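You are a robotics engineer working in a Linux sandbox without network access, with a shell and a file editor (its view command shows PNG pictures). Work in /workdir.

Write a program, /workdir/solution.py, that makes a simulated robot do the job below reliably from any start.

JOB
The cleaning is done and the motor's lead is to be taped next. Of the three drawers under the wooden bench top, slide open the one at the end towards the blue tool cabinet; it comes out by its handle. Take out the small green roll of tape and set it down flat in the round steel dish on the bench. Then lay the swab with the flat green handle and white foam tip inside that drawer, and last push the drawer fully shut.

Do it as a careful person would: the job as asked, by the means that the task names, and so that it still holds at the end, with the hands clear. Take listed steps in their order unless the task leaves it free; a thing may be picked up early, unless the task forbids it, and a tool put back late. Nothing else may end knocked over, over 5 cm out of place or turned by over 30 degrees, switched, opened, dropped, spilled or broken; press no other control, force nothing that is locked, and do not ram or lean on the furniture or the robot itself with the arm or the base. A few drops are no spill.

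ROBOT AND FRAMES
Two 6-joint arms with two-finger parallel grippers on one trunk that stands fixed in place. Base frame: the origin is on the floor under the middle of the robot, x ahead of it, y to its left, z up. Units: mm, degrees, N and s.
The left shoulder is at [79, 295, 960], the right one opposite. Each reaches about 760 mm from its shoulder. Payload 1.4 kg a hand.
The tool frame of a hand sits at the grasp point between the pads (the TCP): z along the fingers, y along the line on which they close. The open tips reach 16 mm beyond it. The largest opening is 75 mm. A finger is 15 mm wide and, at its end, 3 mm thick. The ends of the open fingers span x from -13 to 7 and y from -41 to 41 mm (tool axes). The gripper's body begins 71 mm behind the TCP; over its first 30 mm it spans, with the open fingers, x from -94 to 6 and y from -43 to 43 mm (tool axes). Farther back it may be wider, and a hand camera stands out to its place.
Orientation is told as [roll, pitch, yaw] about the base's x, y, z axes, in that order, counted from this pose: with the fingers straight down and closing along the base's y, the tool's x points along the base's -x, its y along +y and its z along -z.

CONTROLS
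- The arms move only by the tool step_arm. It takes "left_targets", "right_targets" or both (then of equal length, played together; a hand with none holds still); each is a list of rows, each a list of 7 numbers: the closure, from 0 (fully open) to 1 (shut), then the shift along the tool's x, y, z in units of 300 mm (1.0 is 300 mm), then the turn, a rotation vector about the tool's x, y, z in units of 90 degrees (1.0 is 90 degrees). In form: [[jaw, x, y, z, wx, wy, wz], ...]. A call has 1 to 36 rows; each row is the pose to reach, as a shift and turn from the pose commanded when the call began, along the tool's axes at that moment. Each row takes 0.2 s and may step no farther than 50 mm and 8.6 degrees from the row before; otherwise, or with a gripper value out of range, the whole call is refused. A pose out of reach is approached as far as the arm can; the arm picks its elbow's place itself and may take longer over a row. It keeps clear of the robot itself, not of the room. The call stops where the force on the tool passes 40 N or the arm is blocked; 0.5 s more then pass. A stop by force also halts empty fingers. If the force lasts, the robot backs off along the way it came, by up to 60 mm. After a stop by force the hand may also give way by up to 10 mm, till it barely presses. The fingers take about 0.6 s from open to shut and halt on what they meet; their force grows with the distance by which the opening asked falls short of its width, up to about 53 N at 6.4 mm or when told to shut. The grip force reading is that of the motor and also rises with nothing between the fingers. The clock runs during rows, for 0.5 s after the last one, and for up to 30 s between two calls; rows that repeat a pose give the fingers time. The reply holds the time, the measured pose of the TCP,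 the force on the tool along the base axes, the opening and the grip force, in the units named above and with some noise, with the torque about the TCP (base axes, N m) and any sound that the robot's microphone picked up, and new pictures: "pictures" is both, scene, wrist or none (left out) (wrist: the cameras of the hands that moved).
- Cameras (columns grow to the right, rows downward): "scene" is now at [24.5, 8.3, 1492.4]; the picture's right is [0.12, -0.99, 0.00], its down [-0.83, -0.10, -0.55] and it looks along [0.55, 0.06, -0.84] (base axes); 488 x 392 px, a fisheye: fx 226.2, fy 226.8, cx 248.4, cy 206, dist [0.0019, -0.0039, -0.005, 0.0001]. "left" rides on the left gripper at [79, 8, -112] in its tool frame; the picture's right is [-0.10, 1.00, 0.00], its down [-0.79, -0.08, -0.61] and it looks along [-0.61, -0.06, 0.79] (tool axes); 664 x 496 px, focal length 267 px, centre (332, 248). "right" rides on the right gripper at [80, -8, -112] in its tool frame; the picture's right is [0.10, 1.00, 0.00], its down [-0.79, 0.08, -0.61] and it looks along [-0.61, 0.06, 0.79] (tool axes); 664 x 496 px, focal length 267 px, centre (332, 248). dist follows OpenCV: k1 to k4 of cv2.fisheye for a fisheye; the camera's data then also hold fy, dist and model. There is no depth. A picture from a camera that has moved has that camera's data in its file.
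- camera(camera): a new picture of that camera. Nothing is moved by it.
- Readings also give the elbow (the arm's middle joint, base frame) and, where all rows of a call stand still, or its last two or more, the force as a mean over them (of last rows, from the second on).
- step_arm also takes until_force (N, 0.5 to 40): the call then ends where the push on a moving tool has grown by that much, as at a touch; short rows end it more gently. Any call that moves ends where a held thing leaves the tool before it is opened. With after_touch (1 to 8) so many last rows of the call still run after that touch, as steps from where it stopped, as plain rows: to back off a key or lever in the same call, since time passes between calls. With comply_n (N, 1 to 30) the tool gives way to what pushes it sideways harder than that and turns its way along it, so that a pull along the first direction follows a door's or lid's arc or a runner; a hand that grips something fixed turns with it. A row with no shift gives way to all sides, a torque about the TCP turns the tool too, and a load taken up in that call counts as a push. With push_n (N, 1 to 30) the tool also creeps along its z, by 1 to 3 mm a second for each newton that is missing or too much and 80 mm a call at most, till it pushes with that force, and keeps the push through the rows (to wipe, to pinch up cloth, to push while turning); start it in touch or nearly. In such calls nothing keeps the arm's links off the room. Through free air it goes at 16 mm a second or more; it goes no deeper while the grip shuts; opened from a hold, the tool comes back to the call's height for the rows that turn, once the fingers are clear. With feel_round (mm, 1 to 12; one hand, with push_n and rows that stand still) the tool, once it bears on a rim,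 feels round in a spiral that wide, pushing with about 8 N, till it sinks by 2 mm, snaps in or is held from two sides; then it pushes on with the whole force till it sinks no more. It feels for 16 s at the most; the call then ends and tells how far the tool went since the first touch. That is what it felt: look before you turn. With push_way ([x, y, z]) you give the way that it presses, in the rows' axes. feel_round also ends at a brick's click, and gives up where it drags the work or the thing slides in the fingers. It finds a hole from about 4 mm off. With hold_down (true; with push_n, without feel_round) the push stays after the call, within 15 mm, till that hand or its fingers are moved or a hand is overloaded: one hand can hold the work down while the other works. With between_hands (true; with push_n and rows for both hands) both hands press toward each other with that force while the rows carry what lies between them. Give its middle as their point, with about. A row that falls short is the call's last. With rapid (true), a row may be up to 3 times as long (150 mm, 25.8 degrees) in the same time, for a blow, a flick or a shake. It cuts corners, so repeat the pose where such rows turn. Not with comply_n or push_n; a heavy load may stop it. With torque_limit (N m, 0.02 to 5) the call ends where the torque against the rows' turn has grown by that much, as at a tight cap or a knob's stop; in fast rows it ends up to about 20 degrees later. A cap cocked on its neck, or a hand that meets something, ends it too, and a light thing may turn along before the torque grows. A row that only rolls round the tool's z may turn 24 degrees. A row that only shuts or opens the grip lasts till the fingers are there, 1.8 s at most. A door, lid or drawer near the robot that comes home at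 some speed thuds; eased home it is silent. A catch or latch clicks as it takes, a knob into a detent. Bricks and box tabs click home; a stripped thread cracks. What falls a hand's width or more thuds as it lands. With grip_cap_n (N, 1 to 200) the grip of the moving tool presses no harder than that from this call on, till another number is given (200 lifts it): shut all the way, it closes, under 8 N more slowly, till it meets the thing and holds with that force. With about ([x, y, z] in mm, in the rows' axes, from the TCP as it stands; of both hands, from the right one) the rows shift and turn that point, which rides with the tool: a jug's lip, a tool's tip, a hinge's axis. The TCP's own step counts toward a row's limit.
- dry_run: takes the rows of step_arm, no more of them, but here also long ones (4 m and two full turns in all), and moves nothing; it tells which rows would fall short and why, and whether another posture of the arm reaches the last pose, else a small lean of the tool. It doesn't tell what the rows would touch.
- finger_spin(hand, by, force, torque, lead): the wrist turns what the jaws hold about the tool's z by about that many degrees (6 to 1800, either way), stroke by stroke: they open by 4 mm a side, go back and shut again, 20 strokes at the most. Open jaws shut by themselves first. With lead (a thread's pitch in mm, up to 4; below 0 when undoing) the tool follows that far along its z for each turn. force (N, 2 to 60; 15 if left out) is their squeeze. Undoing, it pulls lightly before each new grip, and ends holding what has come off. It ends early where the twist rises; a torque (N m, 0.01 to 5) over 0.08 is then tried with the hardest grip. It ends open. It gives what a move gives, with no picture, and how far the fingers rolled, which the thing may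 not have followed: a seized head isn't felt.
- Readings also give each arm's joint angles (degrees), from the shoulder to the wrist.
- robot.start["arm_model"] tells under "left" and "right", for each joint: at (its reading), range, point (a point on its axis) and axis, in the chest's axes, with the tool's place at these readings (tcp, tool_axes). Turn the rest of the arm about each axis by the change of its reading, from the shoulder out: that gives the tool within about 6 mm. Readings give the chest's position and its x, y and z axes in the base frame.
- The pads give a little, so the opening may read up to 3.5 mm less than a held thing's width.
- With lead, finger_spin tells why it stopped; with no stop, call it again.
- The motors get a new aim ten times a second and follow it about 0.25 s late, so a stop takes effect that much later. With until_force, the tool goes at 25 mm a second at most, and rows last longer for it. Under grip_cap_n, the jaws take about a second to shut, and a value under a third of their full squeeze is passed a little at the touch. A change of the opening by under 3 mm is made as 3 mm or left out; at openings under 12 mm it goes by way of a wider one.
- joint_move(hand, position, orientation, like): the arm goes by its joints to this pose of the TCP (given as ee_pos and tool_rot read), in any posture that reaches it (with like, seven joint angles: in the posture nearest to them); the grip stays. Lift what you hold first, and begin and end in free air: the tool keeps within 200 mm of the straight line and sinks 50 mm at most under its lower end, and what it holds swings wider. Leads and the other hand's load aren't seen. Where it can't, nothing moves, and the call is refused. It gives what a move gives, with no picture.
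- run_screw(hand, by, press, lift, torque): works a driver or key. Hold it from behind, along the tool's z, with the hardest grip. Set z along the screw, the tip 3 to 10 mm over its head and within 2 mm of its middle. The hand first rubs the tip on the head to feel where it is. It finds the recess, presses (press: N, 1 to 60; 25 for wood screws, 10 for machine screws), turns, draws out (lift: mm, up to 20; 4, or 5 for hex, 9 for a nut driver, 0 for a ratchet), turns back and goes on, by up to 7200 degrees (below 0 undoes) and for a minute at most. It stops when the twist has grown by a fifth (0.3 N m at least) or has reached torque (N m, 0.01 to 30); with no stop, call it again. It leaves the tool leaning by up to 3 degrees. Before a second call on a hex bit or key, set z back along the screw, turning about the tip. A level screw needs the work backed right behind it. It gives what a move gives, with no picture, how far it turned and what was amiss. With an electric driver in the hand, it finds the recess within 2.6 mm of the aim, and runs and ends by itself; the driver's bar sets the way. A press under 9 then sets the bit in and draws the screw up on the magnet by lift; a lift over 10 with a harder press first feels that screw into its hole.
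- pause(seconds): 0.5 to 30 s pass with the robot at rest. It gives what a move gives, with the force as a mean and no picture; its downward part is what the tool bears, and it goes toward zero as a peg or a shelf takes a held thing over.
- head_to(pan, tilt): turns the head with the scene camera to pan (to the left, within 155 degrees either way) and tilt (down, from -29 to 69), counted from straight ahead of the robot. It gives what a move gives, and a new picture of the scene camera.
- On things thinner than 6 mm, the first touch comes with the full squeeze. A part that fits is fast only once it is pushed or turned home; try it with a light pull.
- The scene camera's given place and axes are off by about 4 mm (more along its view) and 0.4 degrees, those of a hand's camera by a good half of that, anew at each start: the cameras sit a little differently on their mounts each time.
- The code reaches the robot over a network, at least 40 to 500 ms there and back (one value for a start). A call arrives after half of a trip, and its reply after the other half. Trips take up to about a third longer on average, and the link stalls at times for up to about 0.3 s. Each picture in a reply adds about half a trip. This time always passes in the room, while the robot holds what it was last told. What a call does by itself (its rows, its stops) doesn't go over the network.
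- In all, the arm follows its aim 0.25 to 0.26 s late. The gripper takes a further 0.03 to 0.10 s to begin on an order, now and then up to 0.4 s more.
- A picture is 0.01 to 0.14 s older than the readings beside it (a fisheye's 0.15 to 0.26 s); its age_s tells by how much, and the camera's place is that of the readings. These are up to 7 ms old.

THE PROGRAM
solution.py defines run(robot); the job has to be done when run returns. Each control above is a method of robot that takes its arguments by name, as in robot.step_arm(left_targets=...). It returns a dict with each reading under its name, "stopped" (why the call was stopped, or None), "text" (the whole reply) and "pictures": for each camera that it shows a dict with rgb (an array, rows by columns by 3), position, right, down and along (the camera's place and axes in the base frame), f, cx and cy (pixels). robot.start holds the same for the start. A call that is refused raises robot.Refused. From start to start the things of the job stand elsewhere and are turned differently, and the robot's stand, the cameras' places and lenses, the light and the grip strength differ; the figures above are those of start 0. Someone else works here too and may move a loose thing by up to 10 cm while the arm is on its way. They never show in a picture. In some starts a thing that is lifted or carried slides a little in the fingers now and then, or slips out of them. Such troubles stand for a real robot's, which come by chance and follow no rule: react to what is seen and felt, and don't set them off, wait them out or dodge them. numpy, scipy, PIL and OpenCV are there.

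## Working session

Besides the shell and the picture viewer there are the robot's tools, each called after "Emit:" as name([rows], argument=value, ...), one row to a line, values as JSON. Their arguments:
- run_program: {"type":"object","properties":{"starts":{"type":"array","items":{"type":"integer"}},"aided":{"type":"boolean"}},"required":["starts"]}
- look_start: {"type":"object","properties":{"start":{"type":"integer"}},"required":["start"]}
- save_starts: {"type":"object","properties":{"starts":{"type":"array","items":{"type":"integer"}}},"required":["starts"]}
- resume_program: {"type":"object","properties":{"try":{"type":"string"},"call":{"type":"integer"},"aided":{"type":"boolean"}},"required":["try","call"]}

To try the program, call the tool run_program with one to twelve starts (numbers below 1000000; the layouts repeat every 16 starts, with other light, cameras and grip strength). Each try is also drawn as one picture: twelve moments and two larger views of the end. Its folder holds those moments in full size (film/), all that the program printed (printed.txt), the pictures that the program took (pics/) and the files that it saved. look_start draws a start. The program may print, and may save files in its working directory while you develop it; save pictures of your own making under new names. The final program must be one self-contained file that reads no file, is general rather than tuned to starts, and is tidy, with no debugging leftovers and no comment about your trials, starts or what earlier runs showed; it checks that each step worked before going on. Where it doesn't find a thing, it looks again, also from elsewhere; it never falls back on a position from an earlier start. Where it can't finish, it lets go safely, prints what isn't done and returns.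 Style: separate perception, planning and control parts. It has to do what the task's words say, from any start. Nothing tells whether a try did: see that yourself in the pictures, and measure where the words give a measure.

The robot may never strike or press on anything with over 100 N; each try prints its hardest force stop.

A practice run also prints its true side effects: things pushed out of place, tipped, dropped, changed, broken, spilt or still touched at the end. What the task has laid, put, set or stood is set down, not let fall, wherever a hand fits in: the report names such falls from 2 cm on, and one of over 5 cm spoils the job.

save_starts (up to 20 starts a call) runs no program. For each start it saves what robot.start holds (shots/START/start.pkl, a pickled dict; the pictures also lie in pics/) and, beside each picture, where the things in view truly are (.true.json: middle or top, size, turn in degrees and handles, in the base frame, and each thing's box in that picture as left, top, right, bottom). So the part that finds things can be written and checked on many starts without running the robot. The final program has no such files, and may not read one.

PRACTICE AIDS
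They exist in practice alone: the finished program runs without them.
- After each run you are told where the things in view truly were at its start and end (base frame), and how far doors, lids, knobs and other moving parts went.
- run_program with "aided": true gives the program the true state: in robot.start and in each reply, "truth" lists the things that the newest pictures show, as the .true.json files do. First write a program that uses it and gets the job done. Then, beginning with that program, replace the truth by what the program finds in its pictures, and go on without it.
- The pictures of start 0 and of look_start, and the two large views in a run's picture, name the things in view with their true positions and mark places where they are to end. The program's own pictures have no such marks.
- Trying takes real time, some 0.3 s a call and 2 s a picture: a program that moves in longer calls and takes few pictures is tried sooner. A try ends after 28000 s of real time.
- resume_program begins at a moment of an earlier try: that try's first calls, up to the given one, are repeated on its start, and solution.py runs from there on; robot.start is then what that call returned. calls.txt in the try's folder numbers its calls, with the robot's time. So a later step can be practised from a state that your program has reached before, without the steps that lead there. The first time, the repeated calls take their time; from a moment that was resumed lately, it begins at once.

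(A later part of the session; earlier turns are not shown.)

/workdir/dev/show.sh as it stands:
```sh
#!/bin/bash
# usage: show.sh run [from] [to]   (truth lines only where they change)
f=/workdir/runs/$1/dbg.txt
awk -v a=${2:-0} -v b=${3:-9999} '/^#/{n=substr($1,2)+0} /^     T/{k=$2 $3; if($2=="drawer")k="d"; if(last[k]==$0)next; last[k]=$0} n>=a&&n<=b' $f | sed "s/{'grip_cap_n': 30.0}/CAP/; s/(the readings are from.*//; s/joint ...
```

Emit:
run_program(starts=[119,167,128,129,130,131,133,134,138,140,142,143], aided=true)

```text
start 119: the program ran to its end; ended at 537 s after 250 calls; force stops 0; side effects: none; picture: runs/022_start119/film.png
truly, at the start (base frame, mm): right bench drawer middle [821.0, 183.0, 691.0], slid to 0.0 (shut 0.0, open 330.0); steel parts dish middle [693.0, 357.0, 813.0], turned 142.0 degrees; foam swab middle [573.0, 418.0, 806.0], turned -123.0 degrees; sponge middle [449.0, 803.0, 816.0]; star screwdriver middle [637.0, 544.0, 813.0], turned 45.0 degrees; middle bench drawer middle [523.0, 481.0, 691.0], slid to 0.0 (shut 0.0, open 330.0); left bench drawer middle [225.0, 778.0, 691.0], slid to 0.0 (shut 0.0, open 330.0)
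truly, at the end (base frame, mm): right bench drawer middle [821.0, 183.0, 691.0], slid to 0.1 (shut 0.0, open 330.0); insulating tape middle [696.0, 356.0, 813.0], turned -3.0 degrees; steel parts dish middle [693.0, 357.0, 813.0], turned 142.0 degrees
truly, parts that move: right bench drawer slides from 0 (shut) to 330 (open) mm: 0 at the start, 0 to 330 on the way, 0.1 at the end; middle bench drawer slides from 0 (shut) to 330 (open) mm: 0 at the start, 0 to 0 on the way, 0 at the end; left bench drawer slides from 0 (shut) to 330 (open) mm: 0 at the start, 0 to 0 on the way, 0 at the end; motor pulley turns from 0 (shut) to 360 (open) degrees: -0 at the start, -0 to -0 on the way, -0 at the end; tester power switch turns from -12 (shut) to 12 (open) degrees: -12 at the start, -12 to -12 on the way, -12 at the end; volts dial turns from 0 (shut) to 240 (open) degrees: 0 at the start, 0 to 0 on the way, 0 at the end
setback #58: the fingers came down beside the tape
setback #80: the fingers came down beside the tape
Done: the tape is in the dish, and the swab is in the shut drawer.

start 167: the program ran to its end; ended at 500 s after 211 calls; force stops 0; side effects: none; picture: runs/022_start167/film.png
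truly, at the start (base frame, mm): right bench drawer middle [821.0, 183.0, 691.0], slid to 0.0 (shut 0.0, open 330.0); steel parts dish middle [693.0, 357.0, 813.0], turned 142.0 degrees; foam swab middle [573.0, 418.0, 806.0], turned -123.0 degrees; middle bench drawer middle [523.0, 481.0, 691.0], slid to 0.0 (shut 0.0, open 330.0)
truly, at the end (base frame, mm): right bench drawer middle [821.0, 183.0, 691.0], slid to 0.0 (shut 0.0, open 330.0); insulating tape middle [695.0, 354.0, 813.0], turned 30.0 degrees; steel parts dish middle [695.0, 357.0, 813.0], turned 142.0 degrees
truly, parts that move: right bench drawer slides from 0 (shut) to 330 (open) mm: 0 at the start, 0 to 330 on the way, 0 at the end; middle bench drawer slides from 0 (shut) to 330 (open) mm: 0 at the start, 0 to 0 on the way, 0 at the end; motor pulley turns from 0 (shut) to 360 (open) degrees: -0 at the start, -0 to -0 on the way, -0 at the end; left bench drawer slides from 0 (shut) to 330 (open) mm: 0 at the start, 0 to 0 on the way, 0 at the end; tester power switch turns from -12 (shut) to 12 (open) degrees: -12 at the start, -12 to -12 on the way, -12 at the end; volts dial turns from 0 (shut) to 240 (open) degrees: 0 at the start, 0 to 0 on the way, 0 at the end
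Done: the tape is in the dish, and the swab is in the shut drawer.

start 128: the program ran to its end; ended at 282 s after 127 calls; force stops 0; side effects: none; picture: runs/022_start128/film.png
truly, at the start (base frame, mm): right bench drawer middle [750.0, 254.0, 691.0], slid to 0.0 (shut 0.0, open 330.0); steel parts dish middle [691.0, 347.0, 813.0], turned 125.0 degrees; foam swab middle [439.0, 443.0, 806.0], turned -30.0 degrees
truly, at the end (base frame, mm): right bench drawer middle [750.0, 254.0, 691.0], slid to 0.0 (shut 0.0, open 330.0); insulating tape middle [693.0, 346.0, 813.0], turned 117.0 degrees; steel parts dish middle [691.0, 347.0, 813.0], turned 125.0 degrees
truly, parts that move: right bench drawer slides from 0 (shut) to 330 (open) mm: 0 at the start, 0 to 293.3 on the way, 0 at the end; middle bench drawer slides from 0 (shut) to 330 (open) mm: 0 at the start, 0 to 0 on the way, 0 at the end; left bench drawer slides from 0 (shut) to 330 (open) mm: 0 at the start, 0 to 0 on the way, 0 at the end
Done: the tape is in the dish, and the swab is in the shut drawer.

start 129: the program ran to its end; ended at 304 s after 136 calls; force stops 1, the hardest at 47 N; side effects: none; picture: runs/022_start129/film.png
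truly, at the start (base frame, mm): right bench drawer middle [607.0, 99.0, 691.0], slid to 0.0 (shut 0.0, open 330.0); steel parts dish middle [709.0, 69.0, 813.0], turned -128.0 degrees; foam swab middle [416.0, -4.0, 806.0], turned -179.0 degrees; felt oiler middle [543.0, -133.0, 807.0], turned -132.0 degrees; new belt clip middle [675.0, -273.0, 810.0], turned -135.0 degrees
truly, at the end (base frame, mm): right bench drawer middle [607.0, 99.0, 691.0], slid to -0.0 (shut 0.0, open 330.0); insulating tape middle [716.0, 63.0, 813.0], turned -46.0 degrees; steel parts dish middle [713.0, 66.0, 813.0], turned -128.0 degrees
truly, parts that move: right bench drawer slides from 0 (shut) to 330 (open) mm: 0 at the start, 0 to 296.7 on the way, -0 at the end; middle bench drawer slides from 0 (shut) to 330 (open) mm: 0 at the start, 0 to 0 on the way, 0 at the end
setback #88: the left arm was stopped on its way
Done: the tape is in the dish, and the swab is in the shut drawer.

start 130: the program ran to its end; ended at 294 s after 136 calls; force stops 0; side effects: none; picture: runs/022_start130/film.png
truly, at the start (base frame, mm): right bench drawer middle [678.0, -114.0, 691.0], slid to 0.0 (shut 0.0, open 330.0); steel parts dish middle [660.0, -36.0, 813.0], turned -147.0 degrees; foam swab middle [565.0, -174.0, 806.0], turned 41.0 degrees
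truly, at the end (base frame, mm): right bench drawer middle [677.0, -113.0, 691.0], slid to 0.7 (shut 0.0, open 330.0); insulating tape middle [648.0, -42.0, 813.0], turned 177.0 degrees; steel parts dish middle [656.0, -38.0, 813.0], turned -148.0 degrees
truly, parts that move: right bench drawer slides from 0 (shut) to 330 (open) mm: 0 at the start, 0 to 304.7 on the way, 0.7 at the end; middle bench drawer slides from 0 (shut) to 330 (open) mm: 0 at the start, 0 to 0 on the way, 0 at the end
Done: the tape is in the dish, and the swab is in the shut drawer.

start 131: the program ran to its end; ended at 308 s after 125 calls; force stops 0; side effects: none; picture: runs/022_start131/film.png
truly, at the start (base frame, mm): right bench drawer middle [715.0, 148.0, 691.0], slid to 0.0 (shut 0.0, open 330.0); steel parts dish middle [650.0, 396.0, 813.0], turned -54.0 degrees; foam swab middle [430.0, 236.0, 806.0], turned 114.0 degrees; middle bench drawer middle [417.0, 445.0, 691.0], slid to 0.0 (shut 0.0, open 330.0); star screwdriver middle [531.0, 509.0, 813.0], turned 45.0 degrees
truly, at the end (base frame, mm): right bench drawer middle [715.0, 148.0, 691.0], slid to 0.0 (shut 0.0, open 330.0); insulating tape middle [656.0, 397.0, 813.0], turned -130.0 degrees; steel parts dish middle [650.0, 396.0, 813.0], turned -54.0 degrees; foam swab middle [720.0, 80.0, 674.0], turned 164.0 degrees; left bench drawer middle [119.0, 743.0, 691.0], slid to 0.0 (shut 0.0, open 330.0)
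truly, parts that move: right bench drawer slides from 0 (shut) to 330 (open) mm: 0 at the start, 0 to 305.2 on the way, 0 at the end; middle bench drawer slides from 0 (shut) to 330 (open) mm: 0 at the start, 0 to 0 on the way, 0 at the end; left bench drawer slides from 0 (shut) to 330 (open) mm: 0 at the start, 0 to 0 on the way, 0 at the end; motor pulley turns from 0 (shut) to 360 (open) degrees: -0 at the start, -0 to -0 on the way, -0 at the end; volts dial turns from 0 (shut) to 240 (open) degrees: 0 at the start, 0 to 0 on the way, 0 at the end
Done: the tape is in the dish, and the swab is in the shut drawer.

start 133: the program ran to its end; ended at 567 s after 203 calls; force stops 0; side effects: none; picture: runs/022_start133/film.png
truly, at the start (base frame, mm): right bench drawer middle [607.0, -43.0, 691.0], slid to 0.0 (shut 0.0, open 330.0); steel parts dish middle [668.0, -143.0, 813.0], turned 52.0 degrees; foam swab middle [466.0, -181.0, 806.0], turned -129.0 degrees; felt oiler middle [533.0, -284.0, 807.0], turned -132.0 degrees; new belt clip middle [675.0, -414.0, 810.0], turned -135.0 degrees
truly, at the end (base frame, mm): right bench drawer middle [607.0, -43.0, 691.0], slid to -0.0 (shut 0.0, open 330.0); insulating tape middle [674.0, -145.0, 813.0], turned 7.0 degrees; steel parts dish middle [668.0, -143.0, 813.0], turned 52.0 degrees
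truly, parts that move: right bench drawer slides from 0 (shut) to 330 (open) mm: 0 at the start, 0 to 303.8 on the way, -0 at the end; middle bench drawer slides from 0 (shut) to 330 (open) mm: 0 at the start, 0 to 0 on the way, 0 at the end; spray bottle trigger turns from 0 (shut) to 20 (open) degrees: -0 at the start, -0 to -0 on the way, -0 at the end
setback #38: the fingers came down beside the tape
setback #54: the fingers came down beside the tape
setback #72: the fingers came down beside the tape
setback #89: the fingers came down beside the tape
Done: the tape is in the dish, and the swab is in the shut drawer.

start 134: the program ran to its end; ended at 850 s after 368 calls; force stops 6, the hardest at 40 N; side effects: none; picture: runs/022_start134/film.png
truly, at the start (base frame, mm): right bench drawer middle [501.0, 610.0, 691.0], slid to 0.0 (shut 0.0, open 330.0); steel parts dish middle [206.0, 627.0, 813.0], turned -12.0 degrees; foam swab middle [307.0, 497.0, 806.0], turned 11.0 degrees; star screwdriver middle [116.0, 735.0, 813.0], turned 90.0 degrees; middle bench drawer middle [80.0, 610.0, 691.0], slid to 0.0 (shut 0.0, open 330.0); felt oiler middle [426.0, 728.0, 807.0], turned 3.0 degrees; motor lead plug middle [-25.0, 799.0, 806.0], turned 180.0 degrees
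truly, at the end (base frame, mm): right bench drawer middle [501.0, 610.0, 691.0], slid to 0.0 (shut 0.0, open 330.0); insulating tape middle [201.0, 630.0, 813.0], turned -131.0 degrees; steel parts dish middle [202.0, 634.0, 813.0], turned -12.0 degrees; sponge middle [-200.0, 785.0, 816.0]; middle bench drawer middle [80.0, 610.0, 691.0], slid to 0.0 (shut 0.0, open 330.0); left bench drawer middle [-341.0, 610.0, 691.0], slid to 0.0 (shut 0.0, open 330.0)
truly, parts that move: right bench drawer slides from 0 (shut) to 330 (open) mm: 0 at the start, 0 to 293.5 on the way, 0 at the end; middle bench drawer slides from 0 (shut) to 330 (open) mm: 0 at the start, 0 to 0 on the way, 0 at the end; left bench drawer slides from 0 (shut) to 330 (open) mm: 0 at the start, 0 to 0 on the way, 0 at the end; motor pulley turns from 0 (shut) to 360 (open) degrees: -0 at the start, -0 to -0 on the way, -0 at the end
setback #152: the drawer is still ajar
setback #182: the drawer is still ajar
setback #210: the drawer is still ajar
setback #244: the drawer is still ajar
setback #270: the left arm does not reach
setback #296: the drawer is still ajar
setback #331: the drawer is still ajar
setback #366: the drawer is still ajar
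setback #366: the drawer is still ajar
Gave up because the drawer is still ajar. Not done: shut the drawer.

start 138: the program ran to its end; ended at 404 s after 162 calls; force stops 0; side effects: none; picture: runs/022_start138/film.png
truly, at the start (base frame, mm): right bench drawer middle [750.0, 254.0, 691.0], slid to 0.0 (shut 0.0, open 330.0); steel parts dish middle [713.0, 496.0, 813.0], turned 20.0 degrees; foam swab middle [611.0, 389.0, 806.0], turned -66.0 degrees; middle bench drawer middle [452.0, 551.0, 691.0], slid to 0.0 (shut 0.0, open 330.0); star screwdriver middle [567.0, 615.0, 813.0], turned 45.0 degrees
truly, at the end (base frame, mm): right bench drawer middle [750.0, 254.0, 691.0], slid to -0.0 (shut 0.0, open 330.0); insulating tape middle [713.0, 499.0, 813.0], turned 167.0 degrees; steel parts dish middle [716.0, 498.0, 813.0], turned 19.0 degrees
truly, parts that move: right bench drawer slides from 0 (shut) to 330 (open) mm: 0 at the start, 0 to 297.2 on the way, -0 at the end; middle bench drawer slides from 0 (shut) to 330 (open) mm: 0 at the start, 0 to 0 on the way, 0 at the end; volts dial turns from 0 (shut) to 240 (open) degrees: 0 at the start, 0 to 0 on the way, 0 at the end; left bench drawer slides from 0 (shut) to 330 (open) mm: 0 at the start, 0 to 0 on the way, 0 at the end
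setback #97: the fingers came down beside the swab
Done: the tape is in the dish, and the swab is in the shut drawer.

start 140: the program ran to its end; ended at 346 s after 135 calls; force stops 0; side effects: none; picture: runs/022_start140/film.png
truly, at the start (base frame, mm): right bench drawer middle [678.0, -43.0, 691.0], slid to 0.0 (shut 0.0, open 330.0); steel parts dish middle [680.0, -141.0, 813.0], turned 133.0 degrees; foam swab middle [528.0, -110.0, 806.0], turned -138.0 degrees; felt oiler middle [611.0, -276.0, 807.0], turned -132.0 degrees
truly, at the end (base frame, mm): right bench drawer middle [677.0, -42.0, 691.0], slid to 0.9 (shut 0.0, open 330.0); insulating tape middle [682.0, -145.0, 813.0], turned 31.0 degrees; steel parts dish middle [680.0, -141.0, 813.0], turned 133.0 degrees
truly, parts that move: right bench drawer slides from 0 (shut) to 330 (open) mm: 0 at the start, 0 to 300.5 on the way, 0.9 at the end; middle bench drawer slides from 0 (shut) to 330 (open) mm: 0 at the start, 0 to 0 on the way, 0 at the end
setback #74: the swab is not where it was
Done: the tape is in the dish, and the swab is in the shut drawer.

start 142: the program ran to its end; ended at 313 s after 117 calls; force stops 0; side effects: none; picture: runs/022_start142/film.png
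truly, at the start (base frame, mm): right bench drawer middle [678.0, -113.0, 691.0], slid to 0.0 (shut 0.0, open 330.0); steel parts dish middle [714.0, -151.0, 813.0], turned -31.0 degrees; foam swab middle [540.0, -130.0, 806.0], turned 46.0 degrees; felt oiler middle [645.0, -313.0, 807.0], turned -132.0 degrees
truly, at the end (base frame, mm): right bench drawer middle [677.0, -113.0, 691.0], slid to 1.2 (shut 0.0, open 330.0); insulating tape middle [715.0, -149.0, 813.0], turned 51.0 degrees; steel parts dish middle [714.0, -151.0, 813.0], turned -31.0 degrees
truly, parts that move: right bench drawer slides from 0 (shut) to 330 (open) mm: 0 at the start, 0 to 306.6 on the way, 1.2 at the end
Done: the tape is in the dish, and the swab is in the shut drawer.

start 143: the program ran to its end; ended at 395 s after 162 calls; force stops 0; side effects: none; picture: runs/022_start143/film.png
truly, at the start (base frame, mm): right bench drawer middle [607.0, -113.0, 691.0], slid to 0.0 (shut 0.0, open 330.0); steel parts dish middle [758.0, -107.0, 813.0], turned 26.0 degrees; foam swab middle [548.0, -90.0, 806.0], turned -120.0 degrees; felt oiler middle [605.0, -283.0, 807.0], turned -132.0 degrees; new belt clip middle [675.0, -485.0, 810.0], turned -135.0 degrees
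truly, at the end (base frame, mm): right bench drawer middle [606.0, -113.0, 691.0], slid to 1.0 (shut 0.0, open 330.0); insulating tape middle [751.0, -109.0, 813.0], turned -2.0 degrees; steel parts dish middle [756.0, -107.0, 813.0], turned 25.0 degrees
truly, parts that move: right bench drawer slides from 0 (shut) to 330 (open) mm: 0 at the start, 0 to 303.8 on the way, 1 at the end; middle bench drawer slides from 0 (shut) to 330 (open) mm: 0 at the start, 0 to 0 on the way, 0 at the end; motor pulley turns from 0 (shut) to 360 (open) degrees: -0 at the start, -0 to -0 on the way, -0 at the end
setback #70: the tape is not where it was
Done: the tape is in the dish, and the swab is in the shut drawer.
```

```bash
cd /workdir; grep -h -A1 "front_outline" runs/022_start134/dbg.txt | grep -v "^--" | cut -c1-120 | paste - - ; grep -h SHUT runs/022*/dbg.txt | tr '\n' ' '; echo; dev/show.sh 022_start134 6 17 | grep -v "T swab\|T dish\|  fit" | cut -c1-150; dev/show.sh 022_start134 136 152 | grep -v "T swab\|T dish\|  fit" | cut -c1-150
```

```text
   fit front_outline 0.74 0.9 [-0.3 -0.9  0.1  0.7 -0.3 -0.8  0.   0.   0.3]	HANDLE [ 7.5 -3.5  3.3] [-1.  -3.2  0.2]
   fit front_outline 0.59 0.73 [-0.6 -0.8 -0.2  0.3 -1.   0.4  0.   0.   0.2]	HANDLE [  5.9 -13.4   1.5] [-1.9 -2.8 -0.8]
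   fit front_outline 0.67 0.8 [-0.2 -0.8  0.1  0.2 -0.5 -0.7  0.   0.   0.2]	HANDLE [ 1.9 -5.3  3.7] [-0.7 -3.   0.2]
   fit front_outline 0.86 0.99 [ 0.2 -0.9 -0.2  0.3 -0.1 -0.6  0.   0.   0.1]	HANDLE [ 6.5 -1.1  0.1] [ 0.6 -3.2 -0.6]
   fit front_outline 0.67 0.81 [-0.3 -0.9  0.   0.3 -0.4 -0.8  0.   0.   0.2]	HANDLE [ 3.4 -4.4  3.4] [-0.9 -3.2  0.1]
   fit front_outline 0.57 0.75 [ 1.2 -0.7  0.   0.6 -0.3 -3.8  0.   0.   0.2]	HANDLE [ 7.4 -3.1 -2.8] [ 4.2 -2.5  0. ]
   fit front_outline 0.65 0.78 [-0.2 -0.8  0.1  0.2 -0.8 -0.4  0.   0.   0.3]	HANDLE [ 2.  -8.9  4.6] [-0.8 -2.8  0.3]
   fit front_outline 0.87 0.98 [-0.  -1.   0.   0.2 -0.3 -0.8  0.   0.   0.1]	HANDLE [ 2.  -3.3  2.5] [-0.1 -3.5  0.1]
   fit front_outline 0.67 0.8 [-0.2 -0.9  0.1  0.3 -0.4 -0.8  0.   0.   0.2]	HANDLE [ 2.5 -4.2  3.9] [-0.6 -3.   0.3]
   fit front_outline 0.83 0.98 [ 0.3 -0.9 -0.2  0.3 -0.2 -1.4  0.   0.   0.1]	HANDLE [ 6.2 -1.9 -1.5] [ 1.1 -3.  -0.7]
   fit front_outline 0.62 0.77 [-0.  -0.4  0.4  1.4 -0.1 -0.5  0.   0.   0.5]	HANDLE [13.9  1.  -0.2] [-0.2 -1.3  1.3]
   fit front_outline 0.67 0.8 [-0.2 -0.7  0.1  0.2 -0.6 -0.4  0.   0.   0.3]	HANDLE [ 1.8 -5.6  4.1] [-0.7 -2.5  0.4]
   fit front_outline 0.59 0.75 [ 0.9 -0.7  0.2  0.8 -0.2 -2.9  0.   0.   0.3]	HANDLE [ 8.3 -1.6 -2. ] [ 3.1 -2.3  0.6]
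   fit front_outline 0.64 0.76 [-0.2 -0.8  0.1  0.3 -0.8 -0.8  0.   0.   0.4]	HANDLE [ 2.6 -8.1  4.6] [-0.5 -2.9  0.4]
   fit front_outline 0.59 0.71 [-0.2 -0.8  0.1  0.4 -0.1 -0.6  0.   0.   0.2]	HANDLE [ 4.4 -0.1  5.8] [-0.8 -2.7  0.4]
   fit front_outline 0.66 0.78 [-0.2 -0.8  0.1  0.3 -0.5 -0.5  0.   0.   0.3]	HANDLE [ 2.5 -4.7  4.5] [-0.6 -2.8  0.3]
SHUT 1.23 SHUT 0.95 SHUT 1.53 SHUT 0.88 SHUT 0.45 SHUT 0.22 SHUT 3.93 SHUT 2.97 SHUT 7.47 SHUT 2.84 SHUT 4.18 SHUT 6.75 SHUT 3.3 SHUT 2.31 SHUT 1.96 SHUT 1.88 SHUT 1.5 SHUT 0.0 
#6 head_to {'pan': 75.0 'tilt': 45.0} 
#7 head_to {'pan': -75.0 'tilt': 45.0} 
DECOYS []
STROKE left 310.0
#8 t=27.1 l n=24 p=[442.2 417.0 1008.4] F=[2.5 -0.5 0.1] o=75.0 g=0.2   
#9 t=29.7 l n=10 p=[459.6 377.2 742.4] F=[1.6 -1.1 3.7] o=75.0 g=0.1   
#10 t=30.6 l n=2 p=[445.1 381.1 730.1] F=[1.0 -1.8 2.3] o=75.0 g=0.1   
#11 pause t=32.4 [445.0 381.2 730.0] [0.9 -0.4 2.6] [-121.3 -519.9 1001.8] [-0.5 -1.0 1.3]
#12 camera {'camera': 'left'} 
HANDLE [ 7.5 -3.5  3.3] [-1.  -3.2  0.2]
#13 t=35.3 l n=3 p=[477.3 397.0 724.0] F=[-1.8 -1.1 2.8] o=44.0 g=0.0   
#14 t=36.0 l n=1 p=[472.3 395.0 721.5] F=[1.3 0.2 -2.9] o=44.0 g=0.1   
#15 t=37.0 l n=2 p=[491.8 409.9 718.2] F=[-3.5 -0.8 4.6] o=44.0 g=0.1   
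#16 t=37.8 l n=1 p=[485.5 409.4 713.6] F=[0.3 -1.2 2.3] o=44.0 g=0.0   
#17 t=40.4 l n=10 p=[505.1 426.5 707.9] F=[-1.7 -0.7 2.5] o=44.0 g=0.0 {'until_force': 16.0}  
#136 t=256.7 l n=8 p=[506.8 122.0 709.3] F=[2.0 -3.9 -0.4] o=43.6 g=0.0 {'until_force': 16.0}  
#137 t=259.3 l n=3 p=[505.8 124.0 707.3] F=[3.5 -6.0 -0.3] o=10.0 g=33.5 CAP  
#138 t=261.4 l n=8 p=[506.4 225.4 707.9] F=[2.1 -7.1 -0.1] o=9.9 g=32.4   
     T drawer 195.0
#139 t=263.6 l n=8 p=[505.5 333.4 708.4] F=[2.0 -4.6 -0.4] o=9.9 g=33.4   
     T drawer 89.7
#140 t=264.8 l n=3 p=[505.2 371.0 708.6] F=[2.0 -3.9 0.2] o=9.9 g=32.6   
     T drawer 53.2
#141 t=272.6 l n=36 p=[504.7 421.5 708.8] F=[0.2 -4.6 -0.3] o=9.9 g=32.5 {'until_force': 15.0}  
     T drawer 4.2
#142 t=278.0 l n=36 p=[504.5 425.4 708.5] F=[0.1 -2.1 1.0] o=9.9 g=31.6 {'until_force': 18.0} stopped in row 24 (left hand): the force on the tool cha
     T drawer -0.0
#143 t=283.4 l n=36 p=[504.5 425.4 708.2] F=[-4.1 -1.2 2.7] o=9.9 g=32.0 {'until_force': 21.0} stopped in row 24 (left hand): the force on the tool ch
     T drawer 0.0
#144 t=284.2 l n=1 p=[504.5 425.4 708.1] F=[-6.1 -2.2 3.9] o=9.9 g=32.0   
     T drawer -0.0
#145 t=286.4 l n=3 p=[504.9 424.6 708.5] F=[-1.7 0.0 1.2] o=43.8 g=0.0 CAP  
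#146 t=287.7 l n=4 p=[486.0 400.6 731.3] F=[3.2 1.3 -5.0] o=43.8 g=0.0   
#147 t=295.4 l n=33 p=[-115.2 525.8 1013.3] F=[0.0 0.4 -0.1] o=43.8 g=0.1   
#148 t=301.0 l n=24 p=[445.8 435.8 1017.6] F=[5.7 1.0 0.7] o=74.8 g=0.1   
#149 t=303.8 l n=11 p=[462.2 382.3 741.2] F=[-1.3 -1.1 2.1] o=74.8 g=0.0   
#150 t=304.8 l n=2 p=[445.8 383.2 729.6] F=[1.0 -0.1 2.4] o=74.8 g=0.0   
#151 pause t=306.6 [445.7 383.2 729.5] [1.1 1.1 2.2] [-121.4 -519.9 1001.9] [0.2 -0.5 -0.2]
#152 camera {'camera': 'left'} 
HANDLE [ 1.9 -5.3  3.7] [-0.7 -3.   0.2]
SHUT 3.93
SETBACK the drawer is still ajar
```

```bash
cd /workdir; dev/show.sh 022_start133 22 105 | grep -v "T swab\|T dish\|  fit\|camera\|n=[0-9][0-9]" | cut -c1-150
```

```text
#22 t=58.5 l n=4 p=[240.2 357.3 701.0] F=[-0.2 -1.1 -2.0] o=43.5 g=0.1   
#24 head_to {'pan': 9.33421421923928 'tilt': 55.0} 
     T tape [261.0 180.0 677.0] 128.0 0
OPENED 301.67
LOCATED tape [249.7 188.2 677. ] 0.0 [ 650.2 -142.3  800. ]
TAKE right t40.0 h-255 [251.6 181.1 683.6] hov[  0.   0. 110.] peek34 goal=False q=[ 62.8  61.1  90.   -2.9  25.6 -34.7]
#27 pause t=80.5 [-120.9 517.2 1003.3] [1.5 -1.9 -1.1] [266.6 153.1 812.6] [0.0 1.0 2.0]
SEEN tape [266.8 175.8 683.3] 0.0 [ 1.9  2.3 -2.9]
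#29 t=84.3 r n=2 p=[269.8 171.5 802.9] F=[-0.8 -1.5 0.1] o=75.0 g=0.0   
#30 t=86.3 r n=6 p=[267.7 164.5 720.8] F=[-1.3 -1.5 3.3] o=75.0 g=0.1   
#31 t=87.4 r n=1 p=[271.1 176.0 728.6] F=[2.6 1.6 -0.3] o=75.0 g=0.1   
#32 t=88.5 r n=1 p=[268.7 166.3 722.7] F=[2.4 5.0 -3.9] o=75.0 g=0.1   
#33 t=89.5 r n=1 p=[267.5 168.2 723.6] F=[1.3 2.3 -2.3] o=75.0 g=0.1   
#34 pause t=91.5 [-121.4 517.6 1003.4] [1.5 -1.1 -1.6] [267.5 168.2 723.7] [2.1 2.0 -1.5]
SEEN tape [263.6 179.7 683.6] 0.0 [ 2.2  1.9 -2.5]
#36 t=94.6 r n=3 p=[267.3 178.0 708.6] F=[-2.4 -4.4 2.9] o=75.0 g=0.0   
     T drawer 303.8
     T tape [261.0 180.0 677.0] 127.0 0
#37 t=96.1 r n=3 p=[267.1 178.0 707.4] F=[-0.7 -1.5 4.8] o=75.0 g=0.3   
     T tape [261.0 181.0 678.0] 127.0 0
#38 t=97.1 r n=1 p=[268.1 182.4 707.2] F=[-2.4 -5.5 6.9] o=75.0 g=0.1   
     T tape [262.0 185.0 678.0] 128.0 0
OFFSET 16.91 [16.6  5.4 16.7]
SETBACK the fingers came down beside the tape
#39 t=98.6 r n=3 p=[265.0 168.5 721.8] F=[1.5 1.0 -3.2] o=75.0 g=0.0   
     T tape [260.0 183.0 677.0] 129.0 0
#40 t=100.6 r n=6 p=[265.4 173.9 802.6] F=[-0.6 -0.3 -3.9] o=75.0 g=0.2   
#43 head_to {'pan': 9.33421421923928 'tilt': 55.0} 
OPENED 301.67
LOCATED tape [248.2 190.3 677. ] 0.0 [ 650.2 -144.4  800. ]
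TAKE right t35.0 h-210 [254.1 186.9 684.1] hov[  0.   0. 110.] peek34 goal=False q=[ 61.8  80.2  43.5  55.2  35.  -87.8]
#46 pause t=130.1 [-122.1 517.7 1003.6] [1.4 -1.5 0.2] [292.4 173.1 810.6] [-4.5 -6.2 0.9]
SEEN tape [268.2 181.8 686.9] 0.0 [ 1.9  2.2 -0.6]
#48 t=132.7 r n=2 p=[273.0 177.8 795.3] F=[4.1 5.2 0.4] o=75.0 g=0.1   
#49 t=134.6 r n=5 p=[273.0 177.9 726.4] F=[-5.3 -7.5 1.6] o=75.0 g=0.1   
#50 pause t=136.7 [-122.1 517.7 1003.6] [1.7 -0.4 -1.2] [272.5 178.3 726.5] [-2.1 -3.9 0.8]
SEEN tape [263.9 185.9 685.4] 0.0 [ 1.4  1.9 -0.9]
#52 t=139.4 r n=3 p=[271.5 188.6 710.6] F=[-3.7 -7.2 2.6] o=75.0 g=0.1   
#53 t=140.7 r n=2 p=[273.5 187.6 710.0] F=[3.5 5.4 4.1] o=74.9 g=0.0   
     T tape [260.0 183.0 678.0] 129.0 0
#54 t=141.9 r n=2 p=[271.2 188.4 709.6] F=[-0.8 -1.7 5.5] o=74.9 g=0.0   
OFFSET 17.12 [ 9.9  6.4 22.5]
SETBACK the fingers came down beside the tape
#55 t=143.6 r n=4 p=[264.1 174.6 717.8] F=[2.5 4.0 -3.9] o=75.0 g=0.1   
     T tape [257.0 178.0 677.0] 129.0 0
#56 t=145.6 r n=6 p=[274.1 183.9 806.4] F=[0.3 1.4 -2.2] o=75.0 g=0.1   
#59 head_to {'pan': 9.33421421923928 'tilt': 55.0} 
OPENED 301.67
LOCATED tape [246.  185.3 677. ] 0.0 [ 650.  -144.4  800. ]
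TAKE right t40.0 h-255 [247.9 178.2 683.6] hov[  0.   0. 110.] peek34 goal=False q=[ 63.1  60.5  91.5  -4.   25.4 -34.5]
#62 pause t=177.2 [-122.5 518.1 1003.5] [0.5 0.0 -0.5] [263.2 150.3 812.3] [0.8 0.8 2.6]
SEEN tape [263.3 172.8 683.2] 0.0 [ 2.2  2.4 -3. ]
#64 t=179.9 r n=2 p=[266.4 169.0 803.7] F=[-2.4 -2.7 2.1] o=75.0 g=0.1   
#65 t=182.0 r n=6 p=[263.5 163.6 721.9] F=[-0.8 -0.6 3.1] o=75.0 g=0.1   
#66 t=183.0 r n=1 p=[267.5 168.4 726.3] F=[-3.1 -3.4 2.1] o=75.0 g=0.0   
#67 t=184.0 r n=1 p=[265.7 165.9 723.4] F=[0.2 1.3 0.8] o=75.0 g=0.1   
#68 pause t=186.0 [-122.5 518.2 1003.4] [-0.3 -0.6 -0.2] [265.6 165.7 723.2] [0.2 -0.3 1.9]
SEEN tape [261.7 176.1 682.9] 0.0 [ 1.8  1.9 -2.8]
#70 t=188.8 r n=3 p=[265.7 174.1 707.8] F=[-2.0 -5.3 3.3] o=75.0 g=0.0   
     T tape [258.0 180.0 677.0] 127.0 0
#71 t=190.0 r n=2 p=[265.2 174.2 707.3] F=[1.1 -0.2 4.2] o=75.0 g=0.0   
     T tape [258.0 181.0 678.0] 127.0 0
#72 t=191.0 r n=1 p=[266.0 178.5 707.1] F=[-2.0 -4.9 6.7] o=75.0 g=0.0   
     T tape [259.0 185.0 678.0] 127.0 0
OFFSET 17.55 [16.9  5.1 17.3]
SETBACK the fingers came down beside the tape
#73 t=192.4 r n=3 p=[263.6 164.7 720.6] F=[2.1 3.4 -2.8] o=75.0 g=0.3   
     T tape [256.0 181.0 677.0] 131.0 0
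#74 t=194.5 r n=6 p=[266.4 171.5 802.5] F=[0.2 0.2 -2.1] o=75.0 g=0.0   
#77 head_to {'pan': 9.33421421923928 'tilt': 55.0} 
OPENED 301.67
LOCATED tape [245.3 188.8 677. ] 0.0 [ 650.  -144.6  800. ]
TAKE left t-20.0 h-15 [246.4 188.5 686.1] hov[  0.   0. 110.] peek110 goal=False q=[-26.   51.7 116.1  31.9  -3.7 -10.3]
#79 t=224.3 l n=8 p=[254.1 185.5 801.8] F=[-4.9 3.0 1.6] o=74.6 g=0.0   
#80 pause t=226.3 [254.1 185.7 801.7] [-1.9 1.2 1.9] [-122.5 -518.8 1003.4] [0.7 1.6 -0.1]
SEEN tape [251.3 167.5 669.9] -0.0 [-2.9 -2.   2.6]
#82 t=228.9 l n=3 p=[251.8 166.7 790.0] F=[3.5 -2.5 -1.6] o=74.6 g=0.0   
#83 pause t=230.9 [251.9 166.3 789.6] [2.4 -0.5 -1.4] [-122.6 -518.7 1003.4] [0.7 -0.3 0.1]
SEEN tape [252.9 164.4 671.2] -0.0 [-3.7 -2.1  3. ]
#85 t=234.1 l n=6 p=[249.6 166.4 713.5] F=[-4.6 1.0 1.8] o=74.6 g=0.0   
#86 t=235.1 l n=1 p=[259.0 161.6 714.9] F=[-0.2 -1.1 1.2] o=74.6 g=0.2   
#87 t=236.2 l n=1 p=[253.1 164.7 712.3] F=[1.2 -0.7 0.4] o=74.6 g=0.1   
#88 t=237.6 l n=3 p=[259.2 160.9 694.8] F=[-4.3 2.0 5.3] o=74.6 g=0.0   
     T drawer 303.7
#89 t=238.8 l n=2 p=[258.7 160.4 693.1] F=[0.3 0.0 10.1] o=74.6 g=0.1   
OFFSET 12.75 [-1.   2.8 22.8]
SETBACK the fingers came down beside the tape
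#90 t=240.3 l n=3 p=[250.3 166.1 715.3] F=[2.8 0.0 -3.5] o=74.6 g=0.0   
#91 t=242.3 l n=6 p=[258.6 163.6 792.3] F=[3.1 -2.3 -3.8] o=74.6 g=0.1   
#93 head_to {'pan': 9.33421421923928 'tilt': 55.0} 
OPENED 301.67
LOCATED tape [244.9 189.  677. ] 0.0 [ 650.1 -144.4  800. ]
STROKE left 266.67
#95 t=279.8 l n=2 p=[238.2 342.8 713.9] F=[-1.0 0.0 1.7] o=74.6 g=0.0   
#96 pause t=281.8 [238.1 342.7 713.9] [0.3 0.1 1.4] [-122.8 -518.4 1003.4] [0.2 0.6 0.0]
HANDLE [ -0.8 -11.9 -17.7] [ 4.5 -3.1 -0.1]
#98 t=284.8 l n=2 p=[235.4 358.0 693.5] F=[-0.2 -1.0 1.2] o=50.5 g=0.0   
#99 t=285.9 l n=1 p=[232.1 353.0 696.5] F=[-0.2 1.8 -2.7] o=45.5 g=0.0   
#100 t=287.1 l n=2 p=[235.8 333.8 691.7] F=[-0.6 2.3 -2.0] o=45.5 g=0.0   
#102 t=293.2 l n=3 p=[242.0 311.5 686.6] F=[-1.8 0.4 5.0] o=9.0 g=27.9 CAP  
     T drawer 303.8
#103 t=294.6 l n=3 p=[265.2 288.2 689.8] F=[-2.0 4.5 -1.1] o=8.8 g=27.9   
     T drawer 274.0
     T tape [277.0 160.0 677.0] 131.0 0
#104 t=295.6 l n=1 p=[265.5 289.3 688.7] F=[-0.7 -1.2 0.5] o=8.7 g=27.6   
#105 t=297.3 l n=3 p=[265.2 289.2 689.2] F=[-0.7 -0.3 -0.3] o=43.7 g=0.1 CAP  
```

```bash
cd /workdir && ls && wc -l src/*.py && cat dev/build.sh dev/ed.py dev/show.sh && cat src/10_base.py
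```

```text
dev
m0.png
m1.png
pics
runs
shots
solution.py
src
start0
v.png
v2.png
v_dish.png
v_handle.png
v_swab.png
v_tape.png
   292 src/10_base.py
   712 src/20_perception.py
   653 src/30_plan.py
   178 src/50_control.py
   456 src/60_job.py
  2291 total
#!/bin/bash
cd /workdir; cat src/*.py dev/spy.py dev/harness.py > solution.py; (cat src/*.py; echo; echo 'def dbg(*a): pass'; echo 'PARKED={s:parked(s) for s in SIDES}') > dev/sol.py
def sub(path, a, b):
    s=open(path).read(); assert s.count(a)==1,(path,a,s.count(a)); open(path,'w').write(s.replace(a,b))
B,P,N,C,J=['/workdir/src/'+n for n in ('10_base.py','20_perception.py','30_plan.py','50_control.py','60_job.py')]
#!/bin/bash
# usage: show.sh run [from] [to]   (truth lines only where they change)
f=/workdir/runs/$1/dbg.txt
awk -v a=${2:-0} -v b=${3:-9999} '/^#/{n=substr($1,2)+0} /^     T/{k=$2 $3; if($2=="drawer")k="d"; if(last[k]==$0)next; last[k]=$0} n>=a&&n<=b' $f | sed "s/{'grip_cap_n': 30.0}/CAP/; s/(the readings are from.*//; s/joint_move.*/joint_move/; s/, / /g; s/insulating //; s/steel parts //; s/foam //" | cut -c1-200
"""Open the bench drawer nearest the blue cabinet, put its green tape in the steel dish,
lay the green swab in the drawer and shut it.

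Parts: geometry, robot model, perception, planning, control and the job itself.
Lengths are in mm and angles in degrees, in the robot's base frame unless noted.
"""
from contextlib import suppress
from copy import copy
from dataclasses import dataclass, field, replace
from functools import cached_property
from itertools import product, takewhile
from typing import Callable

import cv2
import numpy as np
from scipy import ndimage, optimize
from scipy.spatial.transform import Rotation

# ======================================================================================
# The furniture and the things of the job
# ======================================================================================
# Bench frame: the origin lies under the middle of the shut drawer's handle, u runs along
# the bench's front to the right of someone facing it, and v runs into the bench.

BENCH_TOP, BENCH_UNDERSIDE = 800.0, 760.0
BENCH_LENGTH, BENCH_DEPTH = 1400.0, 700.0
BENCH_EDGE = 20.0            # v of the top's front edge
BENCH_CLEAR_DEPTH = 440.0    # v beyond which tall equipment stands
DRAWER_PITCH = 421.0         # from one drawer's middle to the next
DRAWER_FRONT, DRAWER_PANEL = 36.5, 17.5
DRAWER_HALF, DRAWER_INNER_HALF = 208.0, 196.0
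DRAWER_BOTTOM, DRAWER_FLOOR, DRAWER_RIM = 625.0, 667.5, 756.0
BENCH_CLUTTER_HEIGHT, DRAWER_CLUTTER_HEIGHT, ROLL_HEIGHT = 32.0, 62.0, 28.0
HANDLE_Z, HANDLE_HALF, HANDLE_RADIUS = 705.0, 66.0, 5.5
LABEL_Z, LABEL_HALF, FRONT_LOW = 737.5, (41.0, 10.0), 659.5

TAPE_RADIUS, TAPE_CORE, TAPE_HEIGHT = 31.0, 20.0, 19.0
DISH_RADIUS, DISH_FLOOR_RADIUS, DISH_HEIGHT, DISH_FLOOR = 55.0, 49.0, 27.0, 2.0
SWAB_HALF, SWAB_NECK = 61.5, 31.5      # from its middle to its ends and to its foam tip
SWAB_WIDTH, SWAB_HEIGHT = 12.0, 10.0   # of its handle
FOAM_WIDTH, FOAM_HEIGHT = 20.0, 14.0

SIDES = ("left", "right")
UP = np.array([0.0, 0.0, 1.0])


class Setback(Exception):
    """A step did not work out."""


# ======================================================================================
# Geometry
# ======================================================================================

def unit(vector):
    vector = np.asarray(vector, float)
    return vector / np.linalg.norm(vector, axis=-1, keepdims=True)


def turn(axis, angle):
    """Rotation matrices about the x, y or z axis; angle may be an array."""
    angle = np.radians(np.asarray(angle, float))
    i = "xyz".index(axis)
    j, k = (i + 1) % 3, (i + 2) % 3
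    matrix = np.zeros(angle.shape + (3, 3))
    matrix[..., i, i] = 1
    matrix[..., j, j] = matrix[..., k, k] = np.cos(angle)
    matrix[..., k, j] = np.sin(angle)
    matrix[..., j, k] = -np.sin(angle)
    return matrix


def direction(heading):
    """The level unit vector with this heading."""
    return turn("z", heading)[..., 0]


def heading_of(vector):
    return np.degrees(np.arctan2(vector[..., 1], vector[..., 0]))


def wrap(angle, period=360.0):
    return (angle + period / 2) % period - period / 2


def rotation_vector(matrix):
    return Rotation.from_matrix(matrix).as_rotvec(degrees=True)


def rotation_matrix(vector):
    return Rotation.from_rotvec(vector, degrees=True).as_matrix()


FINGERS_DOWN = np.diag([-1.0, 1.0, -1.0])


def tool_axes(heading, tilt, bank=0.0):
    """Fingers tilted from straight down towards the heading; unless banked, they close on a level line."""
    return turn("z", heading) @ turn("x", bank) @ turn("y", -np.asarray(tilt, float)) @ FINGERS_DOWN


@dataclass(frozen=True)
class Pose:
    position: np.ndarray
    axes: np.ndarray

    def shifted(self, shift):
        return Pose(self.position + shift, self.axes)

    def place(self, points):
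        """Points of this frame in the base frame."""
        return self.position + np.asarray(points, float) @ self.axes.T

    def relative_to(self, frame):
        return Pose((self.position - frame.position) @ frame.axes, frame.axes.T @ self.axes)

    def backed(self, distance):
        return self.shifted(-distance * self.axes[:, 2])

    def towards(self, other, fractions):
        """Positions and axes on the straight way to another pose."""
        fractions = np.asarray(fractions, float)[:, None]
        spin = rotation_vector(self.axes.T @ other.axes)
        return (self.position + fractions * (other.position - self.position),
                self.axes @ rotation_matrix(fractions * spin))

    def gap(self, other):
        """Distance and angle to another pose."""
        return (np.linalg.norm(other.position - self.position),
                np.linalg.norm(rotation_vector(self.axes.T @ other.axes)))


@dataclass(frozen=True)
class Bench:
    """Where the bench stands, told by the drawer of the job."""
    origin: np.ndarray
    heading: float      # of v
    end: int = 1        # the drawer is at the right (1) or the left (-1) end

    @property
    def axes(self):
        return turn("z", self.heading - 90.0)

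    @property
    def inward(self):
        return direction(self.heading)

    @property
    def span(self):
        """u of the top's left and right ends."""
        middle = -self.end * DRAWER_PITCH
        return middle - BENCH_LENGTH / 2, middle + BENCH_LENGTH / 2

    def to_base(self, points):
        return np.asarray(points, float) @ self.axes.T + self.origin

    def to_bench(self, points):
        return (np.asarray(points, float) - self.origin) @ self.axes

    def handle(self, opened):
        return self.to_base([0.0, -opened, HANDLE_Z])


# ======================================================================================
# Robot model
# ======================================================================================
# A posture is [azimuth, shoulder, elbow, wrist pitch, wrist yaw, roll], with the same
# senses for both arms.

SHOULDER = {"left": np.array([60.0, 300.0, 960.0]), "right": np.array([60.0, -300.0, 960.0])}
SHOULDER_OFFSET, UPPER_ARM, ELBOW_OFFSET, FOREARM, WRIST_LINK = 20.0, 264.0, 60.0, 245.0, 74.0
WRIST_TO_TCP = np.array([44.0, 0.0, 166.3])
POSTURE_MIN = np.array([-146.0, -86.0, 2.0, -86.0, -86.0, -116.0])
POSTURE_MAX = np.array([146.0, 116.0, 173.0, 86.0, 86.0, 116.0])
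FULL_OPENING, FINGERTIP = 75.0, 16.0
CAMERA_AT, CAMERA_AXIS = np.array([79.0, 0.0, -112.0]), np.array([-0.61, 0.0, 0.79])
PLATE = (np.array([-90.0, -445.0, 782.0]), np.array([176.0, 445.0, 872.0]))
MAST_AT, MAST_RADIUS, STAND_RADIUS = np.array([-30.0, 0.0]), 45.0, 70.0


def arm_frames(side, postures):
    """Joint centres, TCP and tool axes for postures (N, 6)."""
    azimuth, shoulder, elbow, pitch, yaw, roll = np.atleast_2d(postures).T
    radial = direction(azimuth)

    def along(angle):
        angle = np.radians(angle)[:, None]
        return np.sin(angle) * radial + np.cos(angle) * UP

    lean = shoulder + elbow + pitch
    joints = {"shoulder": SHOULDER[side] + SHOULDER_OFFSET * radial}
    joints["elbow"] = joints["shoulder"] + UPPER_ARM * along(shoulder)
    joints["crook"] = joints["elbow"] + ELBOW_OFFSET * along(shoulder + elbow - 90)
    joints["pitch"] = joints["crook"] + FOREARM * along(shoulder + elbow)
    joints["wrist"] = joints["pitch"] + WRIST_LINK * along(lean)
    joints["motor"] = joints["wrist"] + 55.0 * along(lean - 90)
    axes = turn("z", azimuth) @ turn("y", lean) @ turn("x", -yaw) @ turn("z", roll)
    return joints, joints["wrist"] + axes @ WRIST_TO_TCP, axes


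def pose_at(side, posture):
    _, positions, axes = arm_frames(side, posture)
    return Pose(positions[0], axes[0])


def solve_postures(side, positions, axes):
    """Postures for TCP poses, and the room left to the limits (below 0: out of reach)."""
    positions = np.atleast_2d(positions)
    axes = np.broadcast_to(axes, (len(positions), 3, 3))
    wrist = positions - axes @ WRIST_TO_TCP - SHOULDER[side]
    azimuth = heading_of(wrist)
    local = turn("z", -azimuth) @ axes
    yaw = np.degrees(np.arcsin(np.clip(local[:, 1, 2], -1, 1)))
    lean = np.degrees(np.arctan2(local[:, 0, 2], local[:, 2, 2]))
    rest = turn("x", yaw) @ turn("y", -lean) @ local
    roll = heading_of(rest[:, :, 0])
    out = (np.hypot(wrist[:, 0], wrist[:, 1]) - SHOULDER_OFFSET
           - WRIST_LINK * np.sin(np.radians(lean)))
    up = wrist[:, 2] - WRIST_LINK * np.cos(np.radians(lean))
    span, lower = np.hypot(out, up), np.hypot(FOREARM, ELBOW_OFFSET)
    bend = np.arccos(np.clip((span**2 - UPPER_ARM**2 - lower**2) / (2 * UPPER_ARM * lower), -1, 1))
    shoulder = np.degrees(np.arctan2(out, up)
                          - np.arctan2(lower * np.sin(bend), UPPER_ARM + lower * np.cos(bend)))
    elbow = np.degrees(bend + np.arctan2(ELBOW_OFFSET, FOREARM))
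    postures = np.stack([azimuth, shoulder, elbow, wrap(lean - shoulder - elbow), yaw, roll], 1)
    to_limits = np.minimum(postures - POSTURE_MIN, POSTURE_MAX - postures).min(1)
    return postures, np.minimum(2.0 * to_limits, UPPER_ARM + lower - span)


def posture_for(side, pose):
    return solve_postures(side, pose.position, pose.axes)[0][0]


def room_at(side, pose):
    return solve_postures(side, pose.position, pose.axes)[1][0]


def bounded(postures, least_elbow=21.0):
    """Within the joints' ranges, and with the elbow not quite straight."""
    least = POSTURE_MIN - 1
    least[2] = least_elbow
    return np.clip(postures, least, POSTURE_MAX + 1)


def finger_balls(opening):
    """Balls (x, y, z, radius) in the tool frame along the edges of both fingers."""
    balls = []
    for rise in (2, 7, 13, 19, 26, 34, 44, 58, 74):
        thickness = 3.0 + 0.28 * rise
        radius = 1.5 + 0.04 * rise
        front, back = 6.0 - radius, -5.0 - 0.9 * rise + radius
        outline = ((front, radius), (front, thickness - radius), (back, radius),
                   ((front + back) / 2, 0.7 * thickness - radius))
        balls += [(x, sign * (opening / 2 + y), FINGERTIP - rise, radius)
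                  for x, y in outline for sign in (-1, 1)]
    return np.array(balls)


def hand_balls(side):
    """Balls in the tool frame for the gripper's body and its camera."""
    camera_y = 8.0 if side == "left" else -8.0
    balls = [(x, y, -86.0, 18.0) for x in (-78, -44, -10) for y in (-32, 0, 32)]
    balls += [(-44.0, 0.0, z, 34.0) for z in (-112, -138)]
    balls += [(x, camera_y, -122.0, 11.0) for x in (5, 25, 45, 62)]
    balls += [(80.0, camera_y, -114.0, 17.0)]
    return np.array(balls)


def arm_balls(joints):
    """Centres (N, M, 3) and radii of balls along the links; the upper arm comes first."""
    links = (("shoulder", "elbow", 6, 38.0), ("crook", "pitch", 7, 34.0),
             ("pitch", "motor", 2, 40.0), ("wrist", "motor", 2, 34.0))
    centres, radii = [], []
    for start, end, count, radius in links:
        share = np.linspace(0, 1, count)[:, None]
        centres.append(joints[start][:, None] * (1 - share) + joints[end][:, None] * share)
        radii += [radius] * count
    return np.concatenate(centres, 1), np.array(radii)


def place_balls(balls, positions, axes):
    return positions[:, None] + balls[:, :3] @ np.swapaxes(axes, 1, 2), balls[:, 3]


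def body_balls(side, posture, opening=FULL_OPENING):
    """All balls of one arm in one posture."""
    joints, position, axes = arm_frames(side, posture)
    links, link_radii = arm_balls(joints)
    tool = np.vstack([hand_balls(side), finger_balls(opening)])
    hand, hand_radii = place_balls(tool, position, axes)
    return np.vstack([links[0], hand[0]]), np.concatenate([link_radii, hand_radii])
```

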